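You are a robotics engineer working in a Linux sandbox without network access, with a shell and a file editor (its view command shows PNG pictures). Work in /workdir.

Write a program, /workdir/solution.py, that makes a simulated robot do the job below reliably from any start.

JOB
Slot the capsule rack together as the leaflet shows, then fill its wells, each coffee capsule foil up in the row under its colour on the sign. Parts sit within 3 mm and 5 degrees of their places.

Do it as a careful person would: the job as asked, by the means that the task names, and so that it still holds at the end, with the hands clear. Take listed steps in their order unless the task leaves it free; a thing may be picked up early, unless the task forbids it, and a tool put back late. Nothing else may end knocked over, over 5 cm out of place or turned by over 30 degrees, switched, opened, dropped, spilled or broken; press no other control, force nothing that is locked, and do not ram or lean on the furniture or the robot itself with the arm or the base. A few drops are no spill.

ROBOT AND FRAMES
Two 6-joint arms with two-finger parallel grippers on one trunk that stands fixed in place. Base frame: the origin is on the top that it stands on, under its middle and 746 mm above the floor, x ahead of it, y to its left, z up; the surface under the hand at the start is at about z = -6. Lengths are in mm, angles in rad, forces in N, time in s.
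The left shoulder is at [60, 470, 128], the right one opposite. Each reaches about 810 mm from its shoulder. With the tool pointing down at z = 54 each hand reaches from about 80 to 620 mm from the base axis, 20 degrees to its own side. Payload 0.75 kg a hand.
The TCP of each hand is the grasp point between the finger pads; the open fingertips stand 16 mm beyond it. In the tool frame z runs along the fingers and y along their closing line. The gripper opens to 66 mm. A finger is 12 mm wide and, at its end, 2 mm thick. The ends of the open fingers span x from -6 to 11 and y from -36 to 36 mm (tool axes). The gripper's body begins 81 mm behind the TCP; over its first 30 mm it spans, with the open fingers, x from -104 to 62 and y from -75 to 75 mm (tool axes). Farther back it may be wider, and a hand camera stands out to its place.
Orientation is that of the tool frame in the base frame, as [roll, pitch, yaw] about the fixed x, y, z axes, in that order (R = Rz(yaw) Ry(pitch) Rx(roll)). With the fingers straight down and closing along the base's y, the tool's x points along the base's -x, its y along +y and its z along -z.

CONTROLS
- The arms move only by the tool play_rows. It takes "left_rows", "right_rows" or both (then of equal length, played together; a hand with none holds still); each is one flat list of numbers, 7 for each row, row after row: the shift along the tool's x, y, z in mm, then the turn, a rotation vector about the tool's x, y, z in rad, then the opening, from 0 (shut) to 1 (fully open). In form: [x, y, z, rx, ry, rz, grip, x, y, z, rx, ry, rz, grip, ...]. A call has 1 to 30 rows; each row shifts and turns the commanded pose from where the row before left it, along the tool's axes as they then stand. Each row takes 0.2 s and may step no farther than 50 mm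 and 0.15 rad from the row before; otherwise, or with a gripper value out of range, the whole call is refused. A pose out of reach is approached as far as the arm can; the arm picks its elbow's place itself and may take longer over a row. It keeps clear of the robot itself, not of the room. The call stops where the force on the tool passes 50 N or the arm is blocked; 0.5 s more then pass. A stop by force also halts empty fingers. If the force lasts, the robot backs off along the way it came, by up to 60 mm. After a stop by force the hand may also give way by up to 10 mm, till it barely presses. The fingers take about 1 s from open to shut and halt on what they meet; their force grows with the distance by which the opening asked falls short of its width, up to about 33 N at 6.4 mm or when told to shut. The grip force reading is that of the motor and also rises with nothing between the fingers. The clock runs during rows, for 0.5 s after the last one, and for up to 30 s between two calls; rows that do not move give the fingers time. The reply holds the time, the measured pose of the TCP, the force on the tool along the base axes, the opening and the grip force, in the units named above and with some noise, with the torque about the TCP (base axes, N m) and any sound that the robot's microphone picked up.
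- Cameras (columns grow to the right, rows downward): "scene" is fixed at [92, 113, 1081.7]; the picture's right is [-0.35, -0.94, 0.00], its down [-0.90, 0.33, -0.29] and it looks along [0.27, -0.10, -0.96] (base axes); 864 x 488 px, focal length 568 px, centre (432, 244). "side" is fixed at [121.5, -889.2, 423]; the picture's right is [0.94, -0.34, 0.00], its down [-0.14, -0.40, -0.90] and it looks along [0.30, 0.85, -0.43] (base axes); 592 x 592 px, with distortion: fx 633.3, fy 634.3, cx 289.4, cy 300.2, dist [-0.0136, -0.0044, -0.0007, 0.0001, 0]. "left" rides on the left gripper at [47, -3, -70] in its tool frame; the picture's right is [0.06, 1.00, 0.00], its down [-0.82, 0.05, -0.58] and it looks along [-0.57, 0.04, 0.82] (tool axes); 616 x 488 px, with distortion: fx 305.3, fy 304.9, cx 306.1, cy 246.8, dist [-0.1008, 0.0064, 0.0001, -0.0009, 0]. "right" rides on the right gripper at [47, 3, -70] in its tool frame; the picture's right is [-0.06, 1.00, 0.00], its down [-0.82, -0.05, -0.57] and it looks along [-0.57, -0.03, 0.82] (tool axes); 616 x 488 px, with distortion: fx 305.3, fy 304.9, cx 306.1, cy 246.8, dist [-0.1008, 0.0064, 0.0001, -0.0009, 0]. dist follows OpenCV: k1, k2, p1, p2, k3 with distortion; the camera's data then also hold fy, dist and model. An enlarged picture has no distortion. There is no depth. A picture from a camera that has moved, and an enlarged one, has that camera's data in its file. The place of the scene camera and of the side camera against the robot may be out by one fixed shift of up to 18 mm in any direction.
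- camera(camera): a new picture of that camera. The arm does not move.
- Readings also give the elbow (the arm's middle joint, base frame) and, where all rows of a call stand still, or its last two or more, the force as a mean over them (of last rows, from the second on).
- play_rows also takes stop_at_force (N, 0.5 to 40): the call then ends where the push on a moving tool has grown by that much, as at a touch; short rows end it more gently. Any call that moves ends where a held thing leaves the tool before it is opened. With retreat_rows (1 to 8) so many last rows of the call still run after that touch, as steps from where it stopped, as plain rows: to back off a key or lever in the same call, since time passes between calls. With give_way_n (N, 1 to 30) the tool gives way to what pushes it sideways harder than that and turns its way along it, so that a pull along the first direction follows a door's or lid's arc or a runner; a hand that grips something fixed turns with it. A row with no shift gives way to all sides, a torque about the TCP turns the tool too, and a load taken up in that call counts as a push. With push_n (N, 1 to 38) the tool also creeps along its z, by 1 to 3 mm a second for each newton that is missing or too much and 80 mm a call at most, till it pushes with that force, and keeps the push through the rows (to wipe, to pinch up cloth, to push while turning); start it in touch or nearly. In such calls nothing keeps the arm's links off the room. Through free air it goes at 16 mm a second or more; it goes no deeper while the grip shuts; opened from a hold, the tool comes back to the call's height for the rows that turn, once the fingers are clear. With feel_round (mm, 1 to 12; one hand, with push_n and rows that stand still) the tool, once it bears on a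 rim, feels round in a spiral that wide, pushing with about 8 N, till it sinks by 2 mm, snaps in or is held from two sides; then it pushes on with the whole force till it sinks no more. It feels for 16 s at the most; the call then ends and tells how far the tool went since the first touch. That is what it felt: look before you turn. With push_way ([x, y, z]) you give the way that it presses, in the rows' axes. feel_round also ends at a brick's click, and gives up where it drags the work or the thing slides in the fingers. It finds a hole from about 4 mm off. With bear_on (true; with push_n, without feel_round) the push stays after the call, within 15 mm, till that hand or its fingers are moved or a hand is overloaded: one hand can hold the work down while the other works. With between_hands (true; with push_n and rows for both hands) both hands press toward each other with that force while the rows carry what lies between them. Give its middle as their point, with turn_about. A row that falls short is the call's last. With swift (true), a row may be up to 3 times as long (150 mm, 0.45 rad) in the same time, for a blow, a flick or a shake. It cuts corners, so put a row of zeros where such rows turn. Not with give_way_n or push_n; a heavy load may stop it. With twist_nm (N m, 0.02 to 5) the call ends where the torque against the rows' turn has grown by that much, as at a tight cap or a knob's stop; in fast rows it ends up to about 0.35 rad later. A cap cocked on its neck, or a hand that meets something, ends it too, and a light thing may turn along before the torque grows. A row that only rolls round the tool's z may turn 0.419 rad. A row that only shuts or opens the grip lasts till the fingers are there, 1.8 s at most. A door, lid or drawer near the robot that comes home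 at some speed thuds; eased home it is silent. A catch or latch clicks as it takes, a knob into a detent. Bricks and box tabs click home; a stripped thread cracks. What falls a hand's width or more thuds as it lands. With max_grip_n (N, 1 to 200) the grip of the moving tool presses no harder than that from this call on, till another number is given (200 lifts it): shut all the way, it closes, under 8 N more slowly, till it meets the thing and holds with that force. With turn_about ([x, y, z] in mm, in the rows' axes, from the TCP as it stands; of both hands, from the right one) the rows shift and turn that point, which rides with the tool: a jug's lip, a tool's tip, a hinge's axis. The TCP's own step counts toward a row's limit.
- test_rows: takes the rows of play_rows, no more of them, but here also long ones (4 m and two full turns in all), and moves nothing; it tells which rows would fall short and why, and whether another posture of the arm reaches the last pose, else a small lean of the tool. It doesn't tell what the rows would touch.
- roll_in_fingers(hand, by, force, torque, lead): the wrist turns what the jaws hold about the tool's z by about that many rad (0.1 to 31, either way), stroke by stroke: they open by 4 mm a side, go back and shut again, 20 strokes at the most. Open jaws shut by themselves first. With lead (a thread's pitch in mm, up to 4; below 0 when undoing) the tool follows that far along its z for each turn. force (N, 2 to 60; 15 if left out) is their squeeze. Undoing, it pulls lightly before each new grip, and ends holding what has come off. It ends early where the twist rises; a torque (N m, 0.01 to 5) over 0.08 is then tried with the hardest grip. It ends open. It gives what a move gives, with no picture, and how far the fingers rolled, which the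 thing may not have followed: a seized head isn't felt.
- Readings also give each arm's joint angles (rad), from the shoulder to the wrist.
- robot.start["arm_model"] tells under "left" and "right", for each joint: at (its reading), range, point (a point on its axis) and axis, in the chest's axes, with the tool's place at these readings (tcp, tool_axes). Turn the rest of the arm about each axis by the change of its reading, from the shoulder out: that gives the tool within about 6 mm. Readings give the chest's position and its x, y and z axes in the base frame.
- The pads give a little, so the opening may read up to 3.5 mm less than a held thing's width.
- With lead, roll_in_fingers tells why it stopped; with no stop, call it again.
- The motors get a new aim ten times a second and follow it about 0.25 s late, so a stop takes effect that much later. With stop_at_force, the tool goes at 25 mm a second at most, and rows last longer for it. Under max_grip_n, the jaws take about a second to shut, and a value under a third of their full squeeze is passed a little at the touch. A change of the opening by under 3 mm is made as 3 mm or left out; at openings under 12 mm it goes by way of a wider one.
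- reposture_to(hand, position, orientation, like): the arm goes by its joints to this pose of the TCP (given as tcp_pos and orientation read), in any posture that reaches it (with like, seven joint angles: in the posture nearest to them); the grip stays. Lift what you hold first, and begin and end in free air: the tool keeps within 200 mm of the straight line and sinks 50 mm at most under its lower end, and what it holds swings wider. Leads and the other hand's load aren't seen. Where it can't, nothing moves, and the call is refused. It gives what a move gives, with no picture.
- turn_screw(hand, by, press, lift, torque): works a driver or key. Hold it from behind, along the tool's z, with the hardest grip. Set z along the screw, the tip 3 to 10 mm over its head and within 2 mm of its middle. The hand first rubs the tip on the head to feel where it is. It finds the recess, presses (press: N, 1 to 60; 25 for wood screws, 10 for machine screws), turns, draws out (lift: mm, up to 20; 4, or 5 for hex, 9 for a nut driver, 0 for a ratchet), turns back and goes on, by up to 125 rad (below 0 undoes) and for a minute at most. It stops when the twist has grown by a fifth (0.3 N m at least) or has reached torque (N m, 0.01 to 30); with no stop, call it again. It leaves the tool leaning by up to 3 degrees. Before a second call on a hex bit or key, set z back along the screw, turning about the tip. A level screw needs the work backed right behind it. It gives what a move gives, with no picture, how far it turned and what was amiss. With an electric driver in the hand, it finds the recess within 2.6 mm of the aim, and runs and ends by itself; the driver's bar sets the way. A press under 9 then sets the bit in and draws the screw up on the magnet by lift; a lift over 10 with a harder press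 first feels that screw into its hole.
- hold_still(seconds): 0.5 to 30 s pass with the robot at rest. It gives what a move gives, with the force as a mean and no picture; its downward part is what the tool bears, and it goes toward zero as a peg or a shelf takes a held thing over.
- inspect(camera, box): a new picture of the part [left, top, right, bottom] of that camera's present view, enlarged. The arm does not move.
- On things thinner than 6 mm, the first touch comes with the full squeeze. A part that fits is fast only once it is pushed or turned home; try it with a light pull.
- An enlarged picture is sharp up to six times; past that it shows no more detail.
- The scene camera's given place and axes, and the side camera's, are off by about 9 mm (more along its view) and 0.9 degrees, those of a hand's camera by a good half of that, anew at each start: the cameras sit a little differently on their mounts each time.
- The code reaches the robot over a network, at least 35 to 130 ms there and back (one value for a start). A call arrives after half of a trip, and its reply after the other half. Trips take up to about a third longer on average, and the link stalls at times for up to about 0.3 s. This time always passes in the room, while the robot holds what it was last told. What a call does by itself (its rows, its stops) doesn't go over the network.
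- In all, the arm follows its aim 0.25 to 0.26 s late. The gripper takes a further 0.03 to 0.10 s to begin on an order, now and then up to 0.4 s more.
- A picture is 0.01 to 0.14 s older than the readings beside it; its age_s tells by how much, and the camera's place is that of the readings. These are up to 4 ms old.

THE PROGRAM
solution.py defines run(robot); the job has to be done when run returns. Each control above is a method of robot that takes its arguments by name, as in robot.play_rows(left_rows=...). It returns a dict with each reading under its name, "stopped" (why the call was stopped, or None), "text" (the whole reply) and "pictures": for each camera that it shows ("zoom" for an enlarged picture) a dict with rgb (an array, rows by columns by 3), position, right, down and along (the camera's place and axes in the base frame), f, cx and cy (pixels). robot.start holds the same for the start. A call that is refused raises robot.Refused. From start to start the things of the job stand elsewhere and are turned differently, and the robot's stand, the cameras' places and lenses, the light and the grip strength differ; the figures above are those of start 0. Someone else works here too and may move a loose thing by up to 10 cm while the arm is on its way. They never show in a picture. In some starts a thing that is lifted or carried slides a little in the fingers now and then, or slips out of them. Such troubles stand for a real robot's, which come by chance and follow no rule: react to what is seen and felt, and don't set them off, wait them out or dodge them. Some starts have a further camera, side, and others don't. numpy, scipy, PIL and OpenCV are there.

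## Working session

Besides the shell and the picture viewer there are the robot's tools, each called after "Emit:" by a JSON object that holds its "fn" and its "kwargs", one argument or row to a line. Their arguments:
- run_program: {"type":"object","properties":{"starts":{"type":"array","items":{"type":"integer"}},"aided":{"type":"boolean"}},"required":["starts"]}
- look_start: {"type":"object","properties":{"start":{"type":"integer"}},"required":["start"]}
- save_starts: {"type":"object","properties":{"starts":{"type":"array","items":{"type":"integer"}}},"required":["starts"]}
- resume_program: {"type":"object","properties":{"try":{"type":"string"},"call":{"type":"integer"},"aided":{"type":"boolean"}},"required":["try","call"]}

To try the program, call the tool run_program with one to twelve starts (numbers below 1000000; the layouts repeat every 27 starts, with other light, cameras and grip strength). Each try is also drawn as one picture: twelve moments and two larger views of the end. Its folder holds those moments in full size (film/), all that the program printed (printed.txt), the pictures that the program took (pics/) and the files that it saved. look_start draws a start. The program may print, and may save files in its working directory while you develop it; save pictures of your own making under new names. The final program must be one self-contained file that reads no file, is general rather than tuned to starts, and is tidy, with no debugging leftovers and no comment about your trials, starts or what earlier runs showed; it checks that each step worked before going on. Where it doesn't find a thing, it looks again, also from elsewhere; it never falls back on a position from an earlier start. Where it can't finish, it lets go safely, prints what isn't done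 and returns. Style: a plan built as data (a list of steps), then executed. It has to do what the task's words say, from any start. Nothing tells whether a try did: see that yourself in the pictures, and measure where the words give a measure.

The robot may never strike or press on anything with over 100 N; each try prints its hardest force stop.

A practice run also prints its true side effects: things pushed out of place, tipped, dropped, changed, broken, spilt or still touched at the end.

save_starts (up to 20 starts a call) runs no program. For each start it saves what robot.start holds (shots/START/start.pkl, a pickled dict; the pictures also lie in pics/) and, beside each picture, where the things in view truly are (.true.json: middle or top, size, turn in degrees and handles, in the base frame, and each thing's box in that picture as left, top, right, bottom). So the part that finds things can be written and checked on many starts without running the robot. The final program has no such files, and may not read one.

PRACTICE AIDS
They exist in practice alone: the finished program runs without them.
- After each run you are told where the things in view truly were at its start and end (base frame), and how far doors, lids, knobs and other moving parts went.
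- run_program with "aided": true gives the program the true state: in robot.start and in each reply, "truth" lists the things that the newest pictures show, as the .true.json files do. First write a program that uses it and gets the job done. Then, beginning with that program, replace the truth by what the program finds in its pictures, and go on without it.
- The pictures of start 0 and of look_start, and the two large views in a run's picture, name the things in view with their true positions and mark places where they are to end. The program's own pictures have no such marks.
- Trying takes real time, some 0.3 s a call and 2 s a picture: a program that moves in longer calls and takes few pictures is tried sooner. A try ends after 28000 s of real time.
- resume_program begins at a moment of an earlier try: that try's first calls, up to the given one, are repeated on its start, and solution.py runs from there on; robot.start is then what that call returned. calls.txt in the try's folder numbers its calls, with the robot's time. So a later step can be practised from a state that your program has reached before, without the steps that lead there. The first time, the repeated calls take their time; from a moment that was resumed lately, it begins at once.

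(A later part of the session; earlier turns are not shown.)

Emit:
{"fn": "run_program", "kwargs": {
  "starts": [269,262,273,274,275,276,277,278,279,280,281,282]
}}

```text
start 269: the program ran to its end; ended at 1228 s after 972 calls; force stops 0; side effects: none; picture: runs/030_start269/film.png
truly, at the start (base frame, mm): slate foot middle [376.0, 44.0, 12.0], turned -2.0 degrees; stepped side middle [537.0, 314.0, 93.0], turned -90.0 degrees; stepped side middle [491.0, 314.0, 93.0], turned -90.0 degrees; cross rail middle [405.0, 315.0, 28.0], turned -90.0 degrees; flavour sign middle [447.0, 315.0, 44.0], turned -90.0 degrees; capsule shelf middle [331.0, 315.0, 13.0], turned -89.0 degrees; coffee capsule middle [395.0, -190.0, 17.0], turned -90.0 degrees; coffee capsule middle [395.0, -338.0, 17.0], turned 4.0 degrees; coffee capsule middle [395.0, -264.0, 17.0], turned -43.0 degrees; capsule shelf middle [197.0, 237.0, 11.0], turned -90.0 degrees; coffee capsule middle [536.0, -258.0, 17.0], turned -72.0 degrees; coffee capsule middle [540.0, -146.0, 17.0], turned 79.0 degrees; coffee capsule middle [463.0, -190.0, 17.0], turned 98.0 degrees; capsule shelf middle [323.0, -300.0, 13.0], turned -91.0 degrees; coffee capsule middle [462.0, -412.0, 17.0], turned -121.0 degrees; coffee capsule middle [394.0, -412.0, 17.0], turned 51.0 degrees
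truly, at the end (base frame, mm): slate foot middle [376.0, 44.0, 12.0], turned -2.0 degrees; stepped side middle [471.0, 41.0, 89.0], turned 88.0 degrees; stepped side middle [281.0, 48.0, 89.0], turned 88.0 degrees; cross rail middle [376.0, 45.0, 75.0], turned -2.0 degrees; flavour sign middle [380.0, 148.0, 168.0], turned -2.0 degrees; capsule shelf middle [378.0, 113.0, 123.0], turned 178.0 degrees; coffee capsule middle [319.0, 116.0, 134.0], turned 9.0 degrees; coffee capsule middle [377.0, 62.0, 110.0], turned -12.0 degrees; coffee capsule middle [436.0, 8.0, 86.0], turned 96.0 degrees; capsule shelf middle [378.0, 61.0, 99.0], turned 178.0 degrees; coffee capsule middle [318.0, 64.0, 110.0], turned 3.0 degrees; coffee capsule middle [379.0, 113.0, 134.0], turned 98.0 degrees; coffee capsule middle [438.0, 60.0, 110.0], turned -156.0 degrees; capsule shelf middle [376.0, 9.0, 75.0], turned 178.0 degrees; coffee capsule middle [313.0, -41.0, 62.0], turned -77.0 degrees; coffee capsule middle [376.0, 10.0, 86.0], turned -131.0 degrees
second shelf: the shelf 1 isn't where it was
bottom shelf: the right arm was stopped: stopped in row 5 (right hand): the held thing left the tool; the commanded pose is now the measured one
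The rack is built and filled.

start 262: the program ran to its end; ended at 1734 s after 1235 calls; force stops 0; side effects: none; picture: runs/030_start262/film.png
truly, at the start (base frame, mm): slate foot middle [446.0, 77.0, 10.0], turned -176.0 degrees; stepped side middle [517.0, 349.0, 91.0], turned -84.0 degrees; stepped side middle [472.0, 344.0, 91.0], turned -84.0 degrees; cross rail middle [386.0, 335.0, 26.0], turned -84.0 degrees; flavour sign middle [428.0, 339.0, 42.0], turned -84.0 degrees; capsule shelf middle [312.0, 327.0, 11.0], turned -82.0 degrees; coffee capsule middle [434.0, -168.0, 15.0], turned -84.0 degrees; coffee capsule middle [450.0, -315.0, 15.0], turned 10.0 degrees; coffee capsule middle [291.0, -126.0, 15.0], turned -44.0 degrees; capsule shelf middle [174.0, 215.0, 9.0], turned 116.0 degrees; coffee capsule middle [281.0, -205.0, 15.0], turned -178.0 degrees; coffee capsule middle [569.0, -153.0, 15.0], turned -68.0 degrees; coffee capsule middle [501.0, -161.0, 15.0], turned 104.0 degrees; capsule shelf middle [374.0, -285.0, 11.0], turned -85.0 degrees; coffee capsule middle [525.0, -381.0, 15.0], turned -115.0 degrees; coffee capsule middle [458.0, -389.0, 15.0], turned 57.0 degrees
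truly, at the end (base frame, mm): slate foot middle [446.0, 76.0, 10.0], turned -176.0 degrees; stepped side middle [542.0, 83.0, 87.0], turned -86.0 degrees; stepped side middle [352.0, 69.0, 87.0], turned -86.0 degrees; cross rail middle [447.0, 75.0, 73.0], turned -176.0 degrees; flavour sign middle [454.0, -28.0, 166.0], turned -176.0 degrees; capsule shelf middle [452.0, 8.0, 121.0], turned 4.0 degrees; coffee capsule middle [509.0, 63.0, 108.0], turned -98.0 degrees; coffee capsule middle [449.0, 59.0, 108.0], turned 135.0 degrees; coffee capsule middle [392.0, 3.0, 132.0], turned -58.0 degrees; capsule shelf middle [449.0, 59.0, 97.0], turned -176.0 degrees; coffee capsule middle [512.0, 13.0, 132.0], turned -165.0 degrees; coffee capsule middle [451.0, 8.0, 132.0], turned 103.0 degrees; coffee capsule middle [389.0, 55.0, 108.0], turned 125.0 degrees; capsule shelf middle [444.0, 112.0, 73.0], turned -176.0 degrees; coffee capsule middle [501.0, 167.0, 60.0], turned -66.0 degrees; coffee capsule middle [444.0, 111.0, 84.0], turned -93.0 degrees
bottom shelf: the left arm was stopped: stopped in row 6 (left hand): the held thing left the tool; the commanded pose is now the measured one
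The rack is built and filled.

start 273: the program ran to its end; ended at 1246 s after 998 calls; force stops 0; side effects: none; picture: runs/030_start273/film.png
truly, at the start (base frame, mm): slate foot middle [332.0, 23.0, 7.0], turned -90.0 degrees; stepped side middle [503.0, 333.0, 88.0], turned -90.0 degrees; stepped side middle [457.0, 333.0, 88.0], turned -90.0 degrees; cross rail middle [371.0, 333.0, 23.0], turned -90.0 degrees; flavour sign middle [413.0, 333.0, 39.0], turned -90.0 degrees; capsule shelf middle [297.0, 333.0, 8.0], turned -89.0 degrees; coffee capsule middle [363.0, -172.0, 12.0], turned -90.0 degrees; coffee capsule middle [363.0, -320.0, 12.0], turned 4.0 degrees; coffee capsule middle [363.0, -246.0, 12.0], turned -43.0 degrees; capsule shelf middle [93.0, 235.0, 4.0], turned -55.0 degrees; coffee capsule middle [431.0, -246.0, 12.0], turned 145.0 degrees; coffee capsule middle [499.0, -172.0, 12.0], turned -74.0 degrees; coffee capsule middle [431.0, -172.0, 12.0], turned 98.0 degrees; capsule shelf middle [291.0, -282.0, 8.0], turned -91.0 degrees; coffee capsule middle [431.0, -394.0, 12.0], turned -121.0 degrees; coffee capsule middle [312.0, -446.0, 9.0], turned 110.0 degrees
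truly, at the end (base frame, mm): slate foot middle [332.0, 24.0, 7.0], turned -90.0 degrees; stepped side middle [332.0, -71.0, 84.0], turned 0.0 degrees; stepped side middle [332.0, 119.0, 84.0], turned 0.0 degrees; cross rail middle [333.0, 24.0, 70.0], turned 90.0 degrees; flavour sign middle [436.0, 23.0, 163.0], turned -90.0 degrees; capsule shelf middle [401.0, 24.0, 118.0], turned 90.0 degrees; coffee capsule middle [401.0, 84.0, 129.0], turned 131.0 degrees; coffee capsule middle [349.0, 25.0, 105.0], turned 92.0 degrees; coffee capsule middle [349.0, -36.0, 105.0], turned 31.0 degrees; capsule shelf middle [297.0, 25.0, 70.0], turned 90.0 degrees; coffee capsule middle [349.0, 85.0, 105.0], turned -145.0 degrees; coffee capsule middle [401.0, 24.0, 129.0], turned -133.0 degrees; coffee capsule middle [401.0, -36.0, 129.0], turned 25.0 degrees; capsule shelf middle [349.0, 24.0, 94.0], turned 90.0 degrees; coffee capsule middle [245.0, 85.0, 57.0], turned -31.0 degrees; coffee capsule middle [245.0, 24.0, 57.0], turned -118.0 degrees
The rack is built and filled.

start 274: the program ran to its end; ended at 1247 s after 940 calls; force stops 0; side effects: none; picture: runs/030_start274/film.png
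truly, at the start (base frame, mm): slate foot middle [369.0, 62.0, 10.0], turned -86.0 degrees; stepped side middle [519.0, 383.0, 91.0], turned -86.0 degrees; stepped side middle [473.0, 380.0, 91.0], turned -86.0 degrees; cross rail middle [388.0, 374.0, 26.0], turned -86.0 degrees; flavour sign middle [430.0, 377.0, 42.0], turned -86.0 degrees; capsule shelf middle [314.0, 369.0, 11.0], turned -85.0 degrees; coffee capsule middle [414.0, -130.0, 15.0], turned -86.0 degrees; coffee capsule middle [424.0, -278.0, 15.0], turned 8.0 degrees; coffee capsule middle [419.0, -204.0, 15.0], turned -39.0 degrees; capsule shelf middle [149.0, 259.0, 3.0], turned 95.0 degrees; coffee capsule middle [487.0, -200.0, 15.0], turned 149.0 degrees; coffee capsule middle [549.0, -74.0, 15.0], turned 165.0 degrees; coffee capsule middle [482.0, -126.0, 15.0], turned 102.0 degrees; capsule shelf middle [350.0, -245.0, 11.0], turned -87.0 degrees; coffee capsule middle [497.0, -347.0, 15.0], turned -117.0 degrees; coffee capsule middle [429.0, -352.0, 15.0], turned 55.0 degrees
truly, at the end (base frame, mm): slate foot middle [370.0, 62.0, 10.0], turned -86.0 degrees; stepped side middle [377.0, -33.0, 87.0], turned 4.0 degrees; stepped side middle [364.0, 157.0, 87.0], turned 4.0 degrees; cross rail middle [371.0, 62.0, 74.0], turned 94.0 degrees; flavour sign middle [474.0, 69.0, 166.0], turned -86.0 degrees; capsule shelf middle [439.0, 67.0, 121.0], turned 94.0 degrees; coffee capsule middle [435.0, 127.0, 132.0], turned -140.0 degrees; coffee capsule middle [387.0, 63.0, 108.0], turned -62.0 degrees; coffee capsule middle [391.0, 3.0, 108.0], turned -122.0 degrees; capsule shelf middle [387.0, 62.0, 97.0], turned -86.0 degrees; coffee capsule middle [383.0, 122.0, 108.0], turned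 -143.0 degrees; coffee capsule middle [439.0, 67.0, 132.0], turned 133.0 degrees; coffee capsule middle [443.0, 7.0, 132.0], turned 36.0 degrees; capsule shelf middle [283.0, 56.0, 49.0], turned 94.0 degrees; coffee capsule middle [279.0, 116.0, 60.0], turned -36.0 degrees; coffee capsule middle [335.0, 61.0, 84.0], turned -30.0 degrees
The rack is built and filled.

start 275: the program ran to its end; ended at 1463 s after 1116 calls; force stops 0; side effects: none; picture: runs/030_start275/film.png
truly, at the start (base frame, mm): slate foot middle [337.0, -15.0, 11.0], turned -77.0 degrees; stepped side middle [524.0, 325.0, 92.0], turned -85.0 degrees; stepped side middle [478.0, 321.0, 92.0], turned -85.0 degrees; cross rail middle [393.0, 314.0, 27.0], turned -85.0 degrees; flavour sign middle [435.0, 317.0, 43.0], turned -85.0 degrees; capsule shelf middle [316.0, 368.0, 12.0], turned 99.0 degrees; coffee capsule middle [425.0, -190.0, 16.0], turned -85.0 degrees; coffee capsule middle [437.0, -337.0, 16.0], turned 9.0 degrees; coffee capsule middle [431.0, -264.0, 16.0], turned -38.0 degrees; capsule shelf middle [237.0, 297.0, 12.0], turned -87.0 degrees; coffee capsule middle [499.0, -258.0, 16.0], turned 150.0 degrees; coffee capsule middle [561.0, -140.0, 16.0], turned 50.0 degrees; coffee capsule middle [493.0, -185.0, 16.0], turned 103.0 degrees; capsule shelf middle [362.0, -305.0, 12.0], turned -86.0 degrees; coffee capsule middle [511.0, -406.0, 16.0], turned -116.0 degrees; coffee capsule middle [443.0, -411.0, 16.0], turned 56.0 degrees
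truly, at the end (base frame, mm): slate foot middle [338.0, -15.0, 11.0], turned -77.0 degrees; stepped side middle [359.0, -108.0, 88.0], turned 13.0 degrees; stepped side middle [316.0, 78.0, 88.0], turned 13.0 degrees; cross rail middle [339.0, -15.0, 75.0], turned 103.0 degrees; flavour sign middle [439.0, 9.0, 167.0], turned -77.0 degrees; capsule shelf middle [253.0, -34.0, 50.0], turned -77.0 degrees; coffee capsule middle [390.0, 60.0, 133.0], turned -153.0 degrees; coffee capsule middle [353.0, -12.0, 109.0], turned -52.0 degrees; coffee capsule middle [366.0, -69.0, 109.0], turned 4.0 degrees; capsule shelf middle [303.0, -23.0, 74.0], turned 103.0 degrees; coffee capsule middle [339.0, 47.0, 109.0], turned -160.0 degrees; coffee capsule middle [404.0, 1.0, 133.0], turned 16.0 degrees; coffee capsule middle [418.0, -57.0, 133.0], turned 40.0 degrees; capsule shelf middle [405.0, 1.0, 122.0], turned 103.0 degrees; coffee capsule middle [240.0, 25.0, 61.0], turned -63.0 degrees; coffee capsule middle [302.0, -24.0, 85.0], turned -69.0 degrees
second shelf: the right arm was stopped: stopped in row 3 (right hand): the held thing left the tool; the commanded pose is now the measured one
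bottom shelf: the left arm was stopped: stopped in row 4 (left hand): the held thing left the tool; the commanded pose is now the measured one
bottom shelf: the shelf 1 isn't where it was
bottom shelf: the left arm was stopped: stopped in row 6 (left hand): the held thing left the tool; the commanded pose is now the measured one
bottom shelf: the right arm was stopped: stopped in row 6 (right hand): the held thing left the tool; the commanded pose is now the measured one
The rack is built and filled.

start 276: the program ran to its end; ended at 1333 s after 998 calls; force stops 0; side effects: none; picture: runs/030_start276/film.png
truly, at the start (base frame, mm): slate foot middle [357.0, 81.0, 8.0], turned -90.0 degrees; stepped side middle [530.0, 390.0, 89.0], turned -90.0 degrees; stepped side middle [484.0, 390.0, 89.0], turned -90.0 degrees; cross rail middle [398.0, 390.0, 24.0], turned -90.0 degrees; flavour sign middle [440.0, 390.0, 40.0], turned -90.0 degrees; capsule shelf middle [290.0, 365.0, 9.0], turned 83.0 degrees; coffee capsule middle [388.0, -115.0, 13.0], turned -90.0 degrees; coffee capsule middle [387.0, -263.0, 13.0], turned 4.0 degrees; coffee capsule middle [388.0, -189.0, 13.0], turned -43.0 degrees; capsule shelf middle [193.0, 378.0, 9.0], turned 89.0 degrees; coffee capsule middle [456.0, -189.0, 13.0], turned 145.0 degrees; coffee capsule middle [527.0, -91.0, 13.0], turned 135.0 degrees; coffee capsule middle [456.0, -115.0, 13.0], turned 98.0 degrees; capsule shelf middle [316.0, -224.0, 9.0], turned -91.0 degrees; coffee capsule middle [455.0, -337.0, 13.0], turned -121.0 degrees; coffee capsule middle [387.0, -337.0, 13.0], turned 51.0 degrees
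truly, at the end (base frame, mm): slate foot middle [358.0, 81.0, 8.0], turned -90.0 degrees; stepped side middle [358.0, -15.0, 85.0], turned 0.0 degrees; stepped side middle [359.0, 175.0, 85.0], turned 0.0 degrees; cross rail middle [360.0, 81.0, 72.0], turned 90.0 degrees; flavour sign middle [462.0, 80.0, 164.0], turned -90.0 degrees; capsule shelf middle [426.0, 80.0, 119.0], turned -91.0 degrees; coffee capsule middle [427.0, 140.0, 130.0], turned -50.0 degrees; coffee capsule middle [374.0, 79.0, 106.0], turned -83.0 degrees; coffee capsule middle [375.0, 20.0, 106.0], turned -135.0 degrees; capsule shelf middle [374.0, 80.0, 95.0], turned -90.0 degrees; coffee capsule middle [374.0, 140.0, 106.0], turned 81.0 degrees; coffee capsule middle [426.0, 79.0, 130.0], turned 85.0 degrees; coffee capsule middle [425.0, 20.0, 130.0], turned 21.0 degrees; capsule shelf middle [322.0, 81.0, 71.0], turned 90.0 degrees; coffee capsule middle [271.0, 142.0, 58.0], turned 177.0 degrees; coffee capsule middle [322.0, 82.0, 82.0], turned 151.0 degrees
capsule 2 of the second shelf: the orange capsule 4 isn't where it was
capsule 2 of the second shelf: the orange capsule 4 hasn't stayed in its seat
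The rack is built and filled.

start 277: the program ran to its end; ended at 1249 s after 966 calls; force stops 0; side effects: none; picture: runs/030_start277/film.png
truly, at the start (base frame, mm): slate foot middle [340.0, 50.0, 10.0], turned -94.0 degrees; stepped side middle [532.0, 347.0, 91.0], turned -94.0 degrees; stepped side middle [486.0, 351.0, 91.0], turned -94.0 degrees; cross rail middle [400.0, 357.0, 26.0], turned -94.0 degrees; flavour sign middle [442.0, 354.0, 42.0], turned -94.0 degrees; capsule shelf middle [327.0, 362.0, 11.0], turned -93.0 degrees; coffee capsule middle [358.0, -146.0, 15.0], turned -94.0 degrees; coffee capsule middle [347.0, -294.0, 15.0], turned 0.0 degrees; coffee capsule middle [353.0, -220.0, 15.0], turned -47.0 degrees; capsule shelf middle [244.0, 363.0, 11.0], turned -96.0 degrees; coffee capsule middle [420.0, -225.0, 15.0], turned 141.0 degrees; coffee capsule middle [493.0, -156.0, 15.0], turned -78.0 degrees; coffee capsule middle [426.0, -151.0, 15.0], turned 94.0 degrees; capsule shelf middle [278.0, -251.0, 11.0], turned -95.0 degrees; coffee capsule middle [375.0, -430.0, 11.0], turned 70.0 degrees; coffee capsule middle [306.0, -434.0, 7.0], turned -135.0 degrees
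truly, at the end (base frame, mm): slate foot middle [340.0, 50.0, 10.0], turned -94.0 degrees; stepped side middle [334.0, -44.0, 87.0], turned -4.0 degrees; stepped side middle [347.0, 145.0, 87.0], turned -4.0 degrees; cross rail middle [342.0, 50.0, 73.0], turned 86.0 degrees; flavour sign middle [444.0, 43.0, 166.0], turned -94.0 degrees; capsule shelf middle [408.0, 46.0, 121.0], turned 86.0 degrees; coffee capsule middle [413.0, 106.0, 132.0], turned -53.0 degrees; coffee capsule middle [357.0, 49.0, 108.0], turned 87.0 degrees; coffee capsule middle [353.0, -10.0, 108.0], turned 10.0 degrees; capsule shelf middle [356.0, 49.0, 97.0], turned 86.0 degrees; coffee capsule middle [361.0, 109.0, 108.0], turned -160.0 degrees; coffee capsule middle [408.0, 46.0, 132.0], turned -142.0 degrees; coffee capsule middle [404.0, -14.0, 132.0], turned 17.0 degrees; capsule shelf middle [304.0, 54.0, 73.0], turned 86.0 degrees; coffee capsule middle [257.0, 118.0, 60.0], turned -158.0 degrees; coffee capsule middle [253.0, 58.0, 60.0], turned 42.0 degrees
capsule 2 of the third shelf: the orange capsule 2 isn't where it was
The rack is built and filled.

start 278: the program ran to its end; ended at 1351 s after 988 calls; force stops 0; side effects: none; picture: runs/030_start278/film.png
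truly, at the start (base frame, mm): slate foot middle [348.0, 102.0, 11.0], turned -92.0 degrees; stepped side middle [532.0, 404.0, 92.0], turned -92.0 degrees; stepped side middle [486.0, 406.0, 92.0], turned -92.0 degrees; cross rail middle [400.0, 410.0, 27.0], turned -92.0 degrees; flavour sign middle [442.0, 408.0, 43.0], turned -92.0 degrees; capsule shelf middle [326.0, 413.0, 12.0], turned -91.0 degrees; coffee capsule middle [372.0, -94.0, 16.0], turned -92.0 degrees; coffee capsule middle [366.0, -242.0, 16.0], turned 2.0 degrees; coffee capsule middle [369.0, -168.0, 16.0], turned -45.0 degrees; capsule shelf middle [211.0, 404.0, 12.0], turned -89.0 degrees; coffee capsule middle [437.0, -171.0, 16.0], turned 143.0 degrees; coffee capsule middle [511.0, -26.0, 16.0], turned 106.0 degrees; coffee capsule middle [477.0, -96.0, 16.0], turned 54.0 degrees; capsule shelf middle [296.0, -201.0, 12.0], turned -93.0 degrees; coffee capsule middle [431.0, -319.0, 16.0], turned -123.0 degrees; coffee capsule middle [363.0, -316.0, 16.0], turned 49.0 degrees
truly, at the end (base frame, mm): slate foot middle [348.0, 102.0, 11.0], turned -92.0 degrees; stepped side middle [345.0, 6.0, 88.0], turned -2.0 degrees; stepped side middle [353.0, 196.0, 88.0], turned -2.0 degrees; cross rail middle [350.0, 102.0, 74.0], turned 88.0 degrees; flavour sign middle [453.0, 97.0, 167.0], turned -92.0 degrees; capsule shelf middle [418.0, 99.0, 122.0], turned 88.0 degrees; coffee capsule middle [420.0, 158.0, 133.0], turned -82.0 degrees; coffee capsule middle [365.0, 100.0, 108.0], turned 73.0 degrees; coffee capsule middle [363.0, 40.0, 109.0], turned -152.0 degrees; capsule shelf middle [366.0, 100.0, 98.0], turned 88.0 degrees; coffee capsule middle [316.0, 163.0, 85.0], turned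 -162.0 degrees; coffee capsule middle [418.0, 99.0, 133.0], turned 57.0 degrees; coffee capsule middle [415.0, 39.0, 133.0], turned -25.0 degrees; capsule shelf middle [262.0, 104.0, 50.0], turned 88.0 degrees; coffee capsule middle [368.0, 160.0, 109.0], turned 174.0 degrees; coffee capsule middle [314.0, 104.0, 85.0], turned -46.0 degrees
third shelf: the right arm was stopped: stopped in row 10 (right hand): the held thing left the tool; the commanded pose is now the measured one
capsule 3 of the bottom shelf: the teal capsule 1 isn't where it was
The rack is built and filled.

start 279: the program ran to its end; ended at 1727 s after 1247 calls; force stops 0; side effects: none; picture: runs/030_start279/film.png
truly, at the start (base frame, mm): slate foot middle [465.0, 84.0, 6.0], turned -177.0 degrees; stepped side middle [540.0, 409.0, 87.0], turned -87.0 degrees; stepped side middle [494.0, 407.0, 87.0], turned -87.0 degrees; cross rail middle [408.0, 401.0, 22.0], turned -87.0 degrees; flavour sign middle [450.0, 404.0, 38.0], turned -87.0 degrees; capsule shelf middle [335.0, 397.0, 7.0], turned -85.0 degrees; coffee capsule middle [432.0, -103.0, 11.0], turned -87.0 degrees; coffee capsule middle [441.0, -251.0, 11.0], turned 7.0 degrees; coffee capsule middle [300.0, -37.0, 11.0], turned -148.0 degrees; capsule shelf middle [233.0, 422.0, 7.0], turned -105.0 degrees; coffee capsule middle [470.0, -181.0, 11.0], turned -80.0 degrees; coffee capsule middle [568.0, -95.0, 11.0], turned -71.0 degrees; coffee capsule middle [500.0, -99.0, 11.0], turned 101.0 degrees; capsule shelf middle [367.0, -217.0, 7.0], turned -88.0 degrees; coffee capsule middle [368.0, -382.0, 8.0], turned 143.0 degrees; coffee capsule middle [446.0, -325.0, 11.0], turned 54.0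 degrees
truly, at the end (base frame, mm): slate foot middle [465.0, 84.0, 6.0], turned -177.0 degrees; stepped side middle [560.0, 89.0, 83.0], turned -87.0 degrees; stepped side middle [371.0, 78.0, 83.0], turned -87.0 degrees; cross rail middle [466.0, 82.0, 69.0], turned -177.0 degrees; flavour sign middle [472.0, -21.0, 162.0], turned -177.0 degrees; capsule shelf middle [470.0, 15.0, 117.0], turned 3.0 degrees; coffee capsule middle [530.0, 17.0, 128.0], turned 67.0 degrees; coffee capsule middle [466.0, 66.0, 104.0], turned 90.0 degrees; coffee capsule middle [410.0, 11.0, 128.0], turned -178.0 degrees; capsule shelf middle [466.0, 67.0, 93.0], turned 3.0 degrees; coffee capsule middle [526.0, 70.0, 104.0], turned -169.0 degrees; coffee capsule middle [470.0, 14.0, 128.0], turned 115.0 degrees; coffee capsule middle [406.0, 62.0, 104.0], turned 121.0 degrees; capsule shelf middle [464.0, 118.0, 69.0], turned 3.0 degrees; coffee capsule middle [521.0, 174.0, 56.0], turned 31.0 degrees; coffee capsule middle [464.0, 118.0, 80.0], turned 162.0 degrees
second shelf: the shelf 4 isn't where it was
The rack is built and filled.

start 280: the program ran to its end; ended at 1228 s after 938 calls; force stops 0; side effects: none; picture: runs/030_start280/film.png
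truly, at the start (base frame, mm): slate foot middle [358.0, -8.0, 8.0], turned -93.0 degrees; stepped side middle [543.0, 294.0, 89.0], turned -93.0 degrees; stepped side middle [497.0, 296.0, 89.0], turned -93.0 degrees; cross rail middle [411.0, 300.0, 24.0], turned -93.0 degrees; flavour sign middle [453.0, 298.0, 40.0], turned -93.0 degrees; capsule shelf middle [337.0, 304.0, 9.0], turned -91.0 degrees; coffee capsule middle [382.0, -204.0, 13.0], turned -93.0 degrees; coffee capsule middle [375.0, -352.0, 13.0], turned 1.0 degrees; coffee capsule middle [224.0, -217.0, 13.0], turned 52.0 degrees; capsule shelf middle [199.0, 247.0, 9.0], turned 130.0 degrees; coffee capsule middle [446.0, -281.0, 13.0], turned 142.0 degrees; coffee capsule middle [517.0, -210.0, 13.0], turned -77.0 degrees; coffee capsule middle [450.0, -207.0, 13.0], turned 95.0 degrees; capsule shelf middle [305.0, -311.0, 9.0], turned -94.0 degrees; coffee capsule middle [440.0, -429.0, 13.0], turned -124.0 degrees; coffee capsule middle [372.0, -426.0, 13.0], turned 48.0 degrees
truly, at the end (base frame, mm): slate foot middle [359.0, -8.0, 8.0], turned -93.0 degrees; stepped side middle [355.0, -102.0, 85.0], turned -3.0 degrees; stepped side middle [363.0, 88.0, 85.0], turned -3.0 degrees; cross rail middle [360.0, -8.0, 72.0], turned -93.0 degrees; flavour sign middle [463.0, -12.0, 164.0], turned -92.0 degrees; capsule shelf middle [375.0, -9.0, 95.0], turned 87.0 degrees; coffee capsule middle [430.0, 50.0, 130.0], turned 160.0 degrees; coffee capsule middle [376.0, -8.0, 106.0], turned -106.0 degrees; coffee capsule middle [373.0, -68.0, 106.0], turned -144.0 degrees; capsule shelf middle [324.0, -5.0, 71.0], turned 87.0 degrees; coffee capsule middle [378.0, 51.0, 106.0], turned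 69.0 degrees; coffee capsule middle [428.0, -9.0, 130.0], turned -125.0 degrees; coffee capsule middle [426.0, -69.0, 130.0], turned 20.0 degrees; capsule shelf middle [428.0, -10.0, 119.0], turned 88.0 degrees; coffee capsule middle [274.0, 58.0, 58.0], turned 156.0 degrees; coffee capsule middle [324.0, -5.0, 82.0], turned -166.0 degrees
The rack is built and filled.

start 281: the program ran to its end; ended at 1778 s after 1253 calls; force stops 0; side effects: none; picture: runs/030_start281/film.png
truly, at the start (base frame, mm): slate foot middle [338.0, 70.0, 13.0], turned -178.0 degrees; stepped side middle [522.0, 357.0, 94.0], turned -84.0 degrees; stepped side middle [477.0, 352.0, 94.0], turned -84.0 degrees; cross rail middle [391.0, 342.0, 29.0], turned -84.0 degrees; flavour sign middle [433.0, 347.0, 45.0], turned -84.0 degrees; capsule shelf middle [318.0, 334.0, 14.0], turned -82.0 degrees; coffee capsule middle [440.0, -161.0, 18.0], turned -84.0 degrees; coffee capsule middle [570.0, -61.0, 18.0], turned 32.0 degrees; coffee capsule middle [448.0, -234.0, 18.0], turned -37.0 degrees; capsule shelf middle [67.0, 297.0, 6.0], turned -18.0 degrees; coffee capsule middle [516.0, -227.0, 18.0], turned 151.0 degrees; coffee capsule middle [575.0, -146.0, 18.0], turned -68.0 degrees; coffee capsule middle [508.0, -153.0, 18.0], turned 104.0 degrees; capsule shelf middle [381.0, -278.0, 14.0], turned -85.0 degrees; coffee capsule middle [532.0, -374.0, 18.0], turned -115.0 degrees; coffee capsule middle [590.0, -288.0, 18.0], turned 94.0 degrees
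truly, at the end (base frame, mm): slate foot middle [338.0, 69.0, 13.0], turned -178.0 degrees; stepped side middle [244.0, 65.0, 90.0], turned -88.0 degrees; stepped side middle [433.0, 72.0, 90.0], turned -88.0 degrees; cross rail middle [338.0, 68.0, 76.0], turned -178.0 degrees; flavour sign middle [342.0, -35.0, 169.0], turned -178.0 degrees; capsule shelf middle [341.0, 0.0, 124.0], turned 2.0 degrees; coffee capsule middle [402.0, 3.0, 135.0], turned 28.0 degrees; coffee capsule middle [342.0, 0.0, 135.0], turned -159.0 degrees; coffee capsule middle [281.0, -2.0, 135.0], turned -21.0 degrees; capsule shelf middle [340.0, 54.0, 100.0], turned -178.0 degrees; coffee capsule middle [400.0, 55.0, 111.0], turned 149.0 degrees; coffee capsule middle [339.0, 54.0, 111.0], turned -5.0 degrees; coffee capsule middle [280.0, 52.0, 111.0], turned -166.0 degrees; capsule shelf middle [336.0, 156.0, 52.0], turned -178.0 degrees; coffee capsule middle [398.0, 106.0, 87.0], turned -142.0 degrees; coffee capsule middle [338.0, 104.0, 87.0], turned -114.0 degrees
capsule 1 of the top shelf: the purple capsule 4 isn't where it was
capsule 2 of the top shelf: the orange capsule 4 isn't where it was
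capsule 2 of the top shelf: the orange capsule 4 isn't where it was
The rack is built and filled.

start 282: the program ran to its end; ended at 1614 s after 1177 calls; force stops 0; side effects: none; picture: runs/030_start282/film.png
truly, at the start (base frame, mm): slate foot middle [453.0, 84.0, 13.0], turned 175.0 degrees; stepped side middle [573.0, 334.0, 94.0], turned -95.0 degrees; stepped side middle [527.0, 338.0, 94.0], turned -95.0 degrees; cross rail middle [442.0, 345.0, 29.0], turned -95.0 degrees; flavour sign middle [483.0, 342.0, 45.0], turned -95.0 degrees; capsule shelf middle [368.0, 351.0, 14.0], turned -93.0 degrees; coffee capsule middle [370.0, -101.0, 18.0], turned 111.0 degrees; coffee capsule middle [188.0, -114.0, 15.0], turned -12.0 degrees; coffee capsule middle [386.0, -231.0, 18.0], turned -48.0 degrees; capsule shelf middle [224.0, 259.0, 13.0], turned 69.0 degrees; coffee capsule middle [383.0, -304.0, 18.0], turned -158.0 degrees; coffee capsule middle [534.0, -150.0, 18.0], turned -174.0 degrees; coffee capsule middle [460.0, -163.0, 18.0], turned 93.0 degrees; capsule shelf middle [311.0, -261.0, 14.0], turned -96.0 degrees; coffee capsule middle [441.0, -384.0, 18.0], turned -126.0 degrees; coffee capsule middle [373.0, -379.0, 18.0], turned 46.0 degrees
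truly, at the end (base frame, mm): slate foot middle [453.0, 84.0, 13.0], turned 175.0 degrees; stepped side middle [548.0, 76.0, 90.0], turned -95.0 degrees; stepped side middle [358.0, 91.0, 90.0], turned -95.0 degrees; cross rail middle [453.0, 82.0, 76.0], turned -5.0 degrees; flavour sign middle [444.0, -21.0, 169.0], turned 175.0 degrees; capsule shelf middle [451.0, 68.0, 100.0], turned -4.0 degrees; coffee capsule middle [508.0, 10.0, 135.0], turned 48.0 degrees; coffee capsule middle [448.0, 15.0, 135.0], turned 46.0 degrees; coffee capsule middle [396.0, 123.0, 87.0], turned -64.0 degrees; capsule shelf middle [448.0, 15.0, 124.0], turned 176.0 degrees; coffee capsule middle [516.0, 114.0, 87.0], turned -150.0 degrees; coffee capsule middle [451.0, 68.0, 111.0], turned -60.0 degrees; coffee capsule middle [391.0, 72.0, 111.0], turned 169.0 degrees; capsule shelf middle [456.0, 119.0, 76.0], turned 175.0 degrees; coffee capsule middle [521.0, 165.0, 63.0], turned 94.0 degrees; coffee capsule middle [456.0, 119.0, 87.0], turned -32.0 degrees
The rack is built and filled.
```

```bash
cd /workdir && ./fin '030_*' && grep TEXT runs/030_*/log.txt | cut -c1-260 | head -30; ./ins '030_*' | awk '/==/ || /</ || /AGAIN/' | head -60
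```

```text
== 030_start262
515.5 11_0 PICKr PUTr PICKl <575.5 STOP time: 578.7> <575.5 TROUBLE the left arm was stopped: stopped in row 6 (left hand): the held thing left the tool; the comman> 
== 030_start269
389.2 9_0 PICKl <403.8 MOVED [shelf 1] 2.1 [shelf 1 0.08/325 0]> <403.8 TROUBLE the shelf 1 isnt where it was> 
526.4 11_0 PICKr <540.9 STOP time: 545.1> <540.9 TROUBLE the right arm was stopped: stopped in row 5 (right hand): the held thing left the tool; the comm> 
610.9 13_0 PICKr <653.2 MOVED [purple c 3] 1.1 [purple c 3 0.73/130 26]> -3.3 off 0.6 0.7 -0.2 -15 1
1057.5 22_0 PICKr -5.5 <1108.3 MOVED [left hand] 4.4 [purple c 1 0.61/50 12]> off -0.2 -0.1 0.5 8 -15
== 030_start273
394.5 9_0 PICKr -2.0 r-1.0 r-1.0 AGAIN@456.4 -4.4 off 0.4 0.1 -0.1 -17 -1
748.2 16_0 PICKr -0.3 r-0.7 r-0.5 AGAIN@803.0 -1.7 r-2.8 off -0.1 0.5 0.2 6 -2
== 030_start274
193.5 5_0 PICKl <236.8 MOVED [side 2] 5.2 [side 2 0.45/300 4, side 2 0.48/191 1]> 0.5 r-3.4 off 0.7 -0.3 0.4 5 -2
370.0 8_0 PICKl <408.0 MOVED [foot] 2.3 [side 2 0.59/166 8]> 0.1 r-5.5 off -0.1 0.7 0.2 -2 -0
431.6 9_0 PICKl <471.3 MOVED [shelf 4] 6.0 [shelf 4 0.80/353 40]> -4.3 off 0.6 0.7 0.1 -0 -0
== 030_start275
160.0 5_0 PICKl PUTl <197.9 MOVED [side 2] 0.4 [side 2 0.43/195 4]> PICKr -4.9 off -0.4 0.8 0.8 -6 -0
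424.0 9_0 PICKr <461.5 MOVED [shelf 4] 4.3 [shelf 4 0.64/341 29]> <461.5 STOP time: 464.2> <461.5 TROUBLE the right arm was stopped: stopped in row 3 (right hand): the held thing left the tool; the comm> off 0.9 -7.9 63.3 -7 -24
608.7 11_0 PICKl <634.7 STOP time: 637.4> <634.7 TROUBLE the left arm was stopped: stopped in row 4 (left hand): the held thing left the tool; the comman> 
659.6 11_1 PICKl <664.0 TROUBLE the shelf 1 isnt where it was> 
684.3 11_2 PICKl <695.8 STOP time: 705.4> <695.8 TROUBLE the left arm was stopped: stopped in row 6 (left hand): the held thing left the tool; the comman> 
735.2 11_3 PICKr <751.0 STOP time: 754.8> <751.0 TROUBLE the right arm was stopped: stopped in row 6 (right hand): the held thing left the tool; the comm> 
784.6 11_4 PICKr <815.3 MOVED [shelf 1] 17.4 [side 2 0.61/35 9, side 1 0.58/22 0, shelf 1 0.22/174 0, shelf 1 0.14/248 0]> -3.6 off -0.5 0.6 -0.1 2 -1
== 030_start276
294.6 7_0 PICKl -3.3 0.4 r-6.0 -0.1 r-4.4 <363.5 MOVED [foot] 1.0 [side 2 0.61/59 6]> off -0.1 0.1 -0.1 10 -4
418.3 9_0 PICKl -5.1 <473.1 MOVED [foot] 1.8 [foot 0.50/200 2, side 2 0.54/55 6]> off 0.5 0.2 -0.1 -6 -2
796.0 17_0 PICKr <809.0 MOVED [orange c 4] 2.0 [orange c 4 0.01/124 0]> <809.0 TROUBLE the orange c 4 isnt where it was> 
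841.0 17_1 PICKr -3.7 <877.7 TROUBLE the orange c 4 hasnt stayed in its seat> off -0.5 0.4 0.4 -27 130
== 030_start277
414.1 9_0 PICKl -5.1 <468.4 MOVED [foot] 2.2 [foot 0.54/198 0]> off -0.4 0.6 0. -4 -0
915.6 20_0 PICKr <927.6 TROUBLE the orange c 2 isnt where it was> 
962.9 20_1 PICKr -0.1 r-0.3 r-0.2 AGAIN@1013.7 -2.7 off -0.5 0.3 1.3 -17 0
== 030_start278
189.1 5_0 PICKl <228.9 MOVED [side 2] 7.7 [side 2 0.74/202 27, side 2 0.41/165 0]> 0.6 r-3.6 off 0.8 -0.1 0.5 -1 2
372.4 8_0 PICKl <410.6 MOVED [shelf 3] 2.3 [shelf 3 0.56/358 23]> -4.2 <430.8 MOVED [foot] 14.1 [shelf 3 0.61/239 18, shelf 3 0.54/328 2]> off 0.3 0.5 -0.1 2 -1
430.8 9_0 PICKl -5.0 <490.9 MOVED [foot] 6.4 [shelf 4 0.70/266 28]> off 0.6 0.7 -0.1 -4 0
490.9 10_0 PICKr <511.1 STOP time: 514.8> <511.1 TROUBLE the right arm was stopped: stopped in row 10 (right hand): the held thing left the tool; the com> 
600.0 11_0 PICKr -5.0 <657.4 MOVED [foot] 15.6 [shelf 2 0.58/255 37]> off 0.7 0.1 0.2 1 -0
1235.7 24_0 PICKr <1250.4 TROUBLE the teal c 1 isnt where it was> 
== 030_start279
227.8 6_0 PICKl -5.4 -5.4 <279.0 MOVED [foot] 1.5 [side 1 0.56/19 1, foot 0.62/125 0]> off -0.5 0.6 0.2 -7 -3
380.2 9_0 PICKl <393.8 TROUBLE the shelf 4 isnt where it was> 
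532.9 11_0 PICKr PUTr PICKl <607.9 MOVED [shelf 1] 2.8 [shelf 1 0.67/318 31]> -7.0 off 0.3 0.9 0.2 4 0
719.1 14_0 PICKr PUTr PICKl -6.9 <812.3 MOVED [shelf 3] 0.9 [orange c 2 0.62/18 1, shelf 3 0.61/424 2]> <818.6 MOVED [shelf 3] 31.9 [shelf 3 0.86/129 64, shelf 3 0.67/249 40, shelf 3 0.65/423 39]> off 0.2 0.4 0.3 1 3
818.6 15_0 PICKl -5.9 <874.4 MOVED [shelf 3] 4.3 [shelf 3 0.59/159 4]> off 0.4 0.7 0.3 7 -1
== 030_start280
128.4 4_0 PICKl <158.3 MOVED [side 1] 11.1 [side 1 0.53/218 15, side 1 0.60/259 19]> -4.5 off 0.6 -0.8 0.3 3 -0
== 030_start281
448.8 10_0 PICKr <460.9 MOVED [shelf 2] 2.3 [shelf 2 0.54/341 11]> PUTr PICKl -4.8 off -0.8 0.6 -0. 3 -2
641.3 13_0 PICKr PUTr PICKl <699.2 MOVED [purple c 4] 1.3 [purple c 4 0.06/130 0]> <699.2 TROUBLE the purple c 4 isnt where it was> 
699.2 13_1r <711.2 MOVED [holder] 1.6 [holder 0.95/478 30]> 
787.3 14_0 PICKl <802.9 TROUBLE the orange c 4 isnt where it was> 
842.0 14_1 PICKl <850.4 TROUBLE the orange c 4 isnt where it was> 
1113.6 17_0 PICKr -0.4 r-1.0 r-1.4 AGAIN@1170.6 -2.0 r-2.1 off 0.8 1.1 0.2 31 0
== 030_start282
285.4 7_0 PICKl <317.7 MOVED [sign] 0.4 [sign 0.55/341 6]> -5.4 -4.0 -4.2 off 0.1 -0.2 -0. -4 0
433.4 10_0 PICKr PUTr PICKl -5.7 <521.3 MOVED [foot] 9.0 [shelf 3 0.52/122 14, shelf 3 0.50/180 8]> off -0.1 0.4 -0. -2 -0
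606.6 13_0 PICKl <648.0 MOVED [shelf 4] 1.7 [shelf 4 0.48/104 1]> -6.7 off -0.7 0.3 0.4 -33 21
```

View /tmp/a.png

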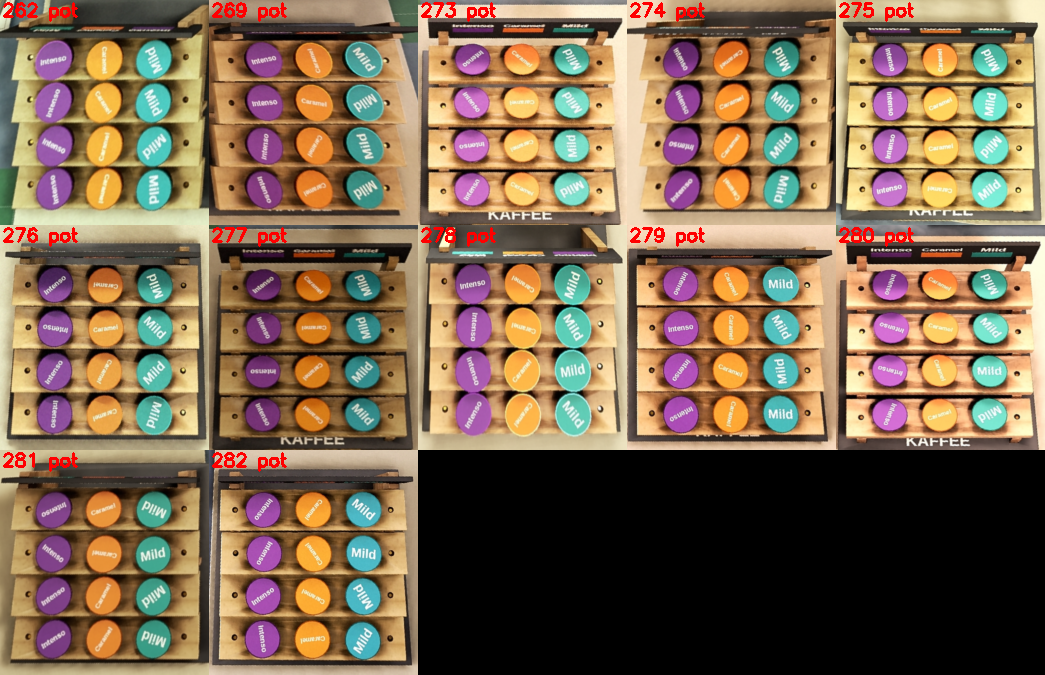

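```bash
cd /workdir && grep -H "left the tool" runs/0{27,28,29,30}_*/printed.txt | sed 's/; the commanded.*//' | cut -c1-150
```

```text
runs/027_start241/printed.txt:bottom shelf: the left arm was stopped: stopped in row 8 (left hand): the held thing left the tool
runs/027_start247/printed.txt:sign: the left arm was stopped: stopped in row 8 (left hand): the held thing left the tool
runs/027_start248/printed.txt:bottom shelf: the left arm was stopped: stopped in row 6 (left hand): the held thing left the tool
runs/027_start248/printed.txt:bottom shelf: the left arm was stopped: stopped in row 7 (left hand): the held thing left the tool
runs/028_start254/printed.txt:second shelf: the left arm was stopped: stopped in row 9 (left hand): the held thing left the tool
runs/028_start254/printed.txt:second shelf: the left arm was stopped: stopped in row 4 (left hand): the held thing left the tool
runs/028_start254/printed.txt:third shelf: the left arm was stopped: stopped in row 4 (left hand): the held thing left the tool
runs/028_start256/printed.txt:right side: the right arm was stopped: stopped in row 5 (right hand): the held thing left the tool
runs/028_start256/printed.txt:sign: the left arm was stopped: stopped in row 5 (left hand): the held thing left the tool
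runs/028_start256/printed.txt:second shelf: the left arm was stopped: stopped in row 6 (left hand): the held thing left the tool
runs/028_start256/printed.txt:capsule 2 of the top shelf: the right arm was stopped: stopped in row 17 (right hand): the held thing left the tool
runs/028_start256/printed.txt:capsule 2 of the top shelf: the right arm was stopped: stopped in row 10 (right hand): the held thing left the tool
runs/030_start262/printed.txt:bottom shelf: the left arm was stopped: stopped in row 6 (left hand): the held thing left the tool
runs/030_start269/printed.txt:bottom shelf: the right arm was stopped: stopped in row 5 (right hand): the held thing left the tool
runs/030_start275/printed.txt:second shelf: the right arm was stopped: stopped in row 3 (right hand): the held thing left the tool
runs/030_start275/printed.txt:bottom shelf: the left arm was stopped: stopped in row 4 (left hand): the held thing left the tool
runs/030_start275/printed.txt:bottom shelf: the left arm was stopped: stopped in row 6 (left hand): the held thing left the tool
runs/030_start275/printed.txt:bottom shelf: the right arm was stopped: stopped in row 6 (right hand): the held thing left the tool
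runs/030_start278/printed.txt:third shelf: the right arm was stopped: stopped in row 10 (right hand): the held thing left the tool
```

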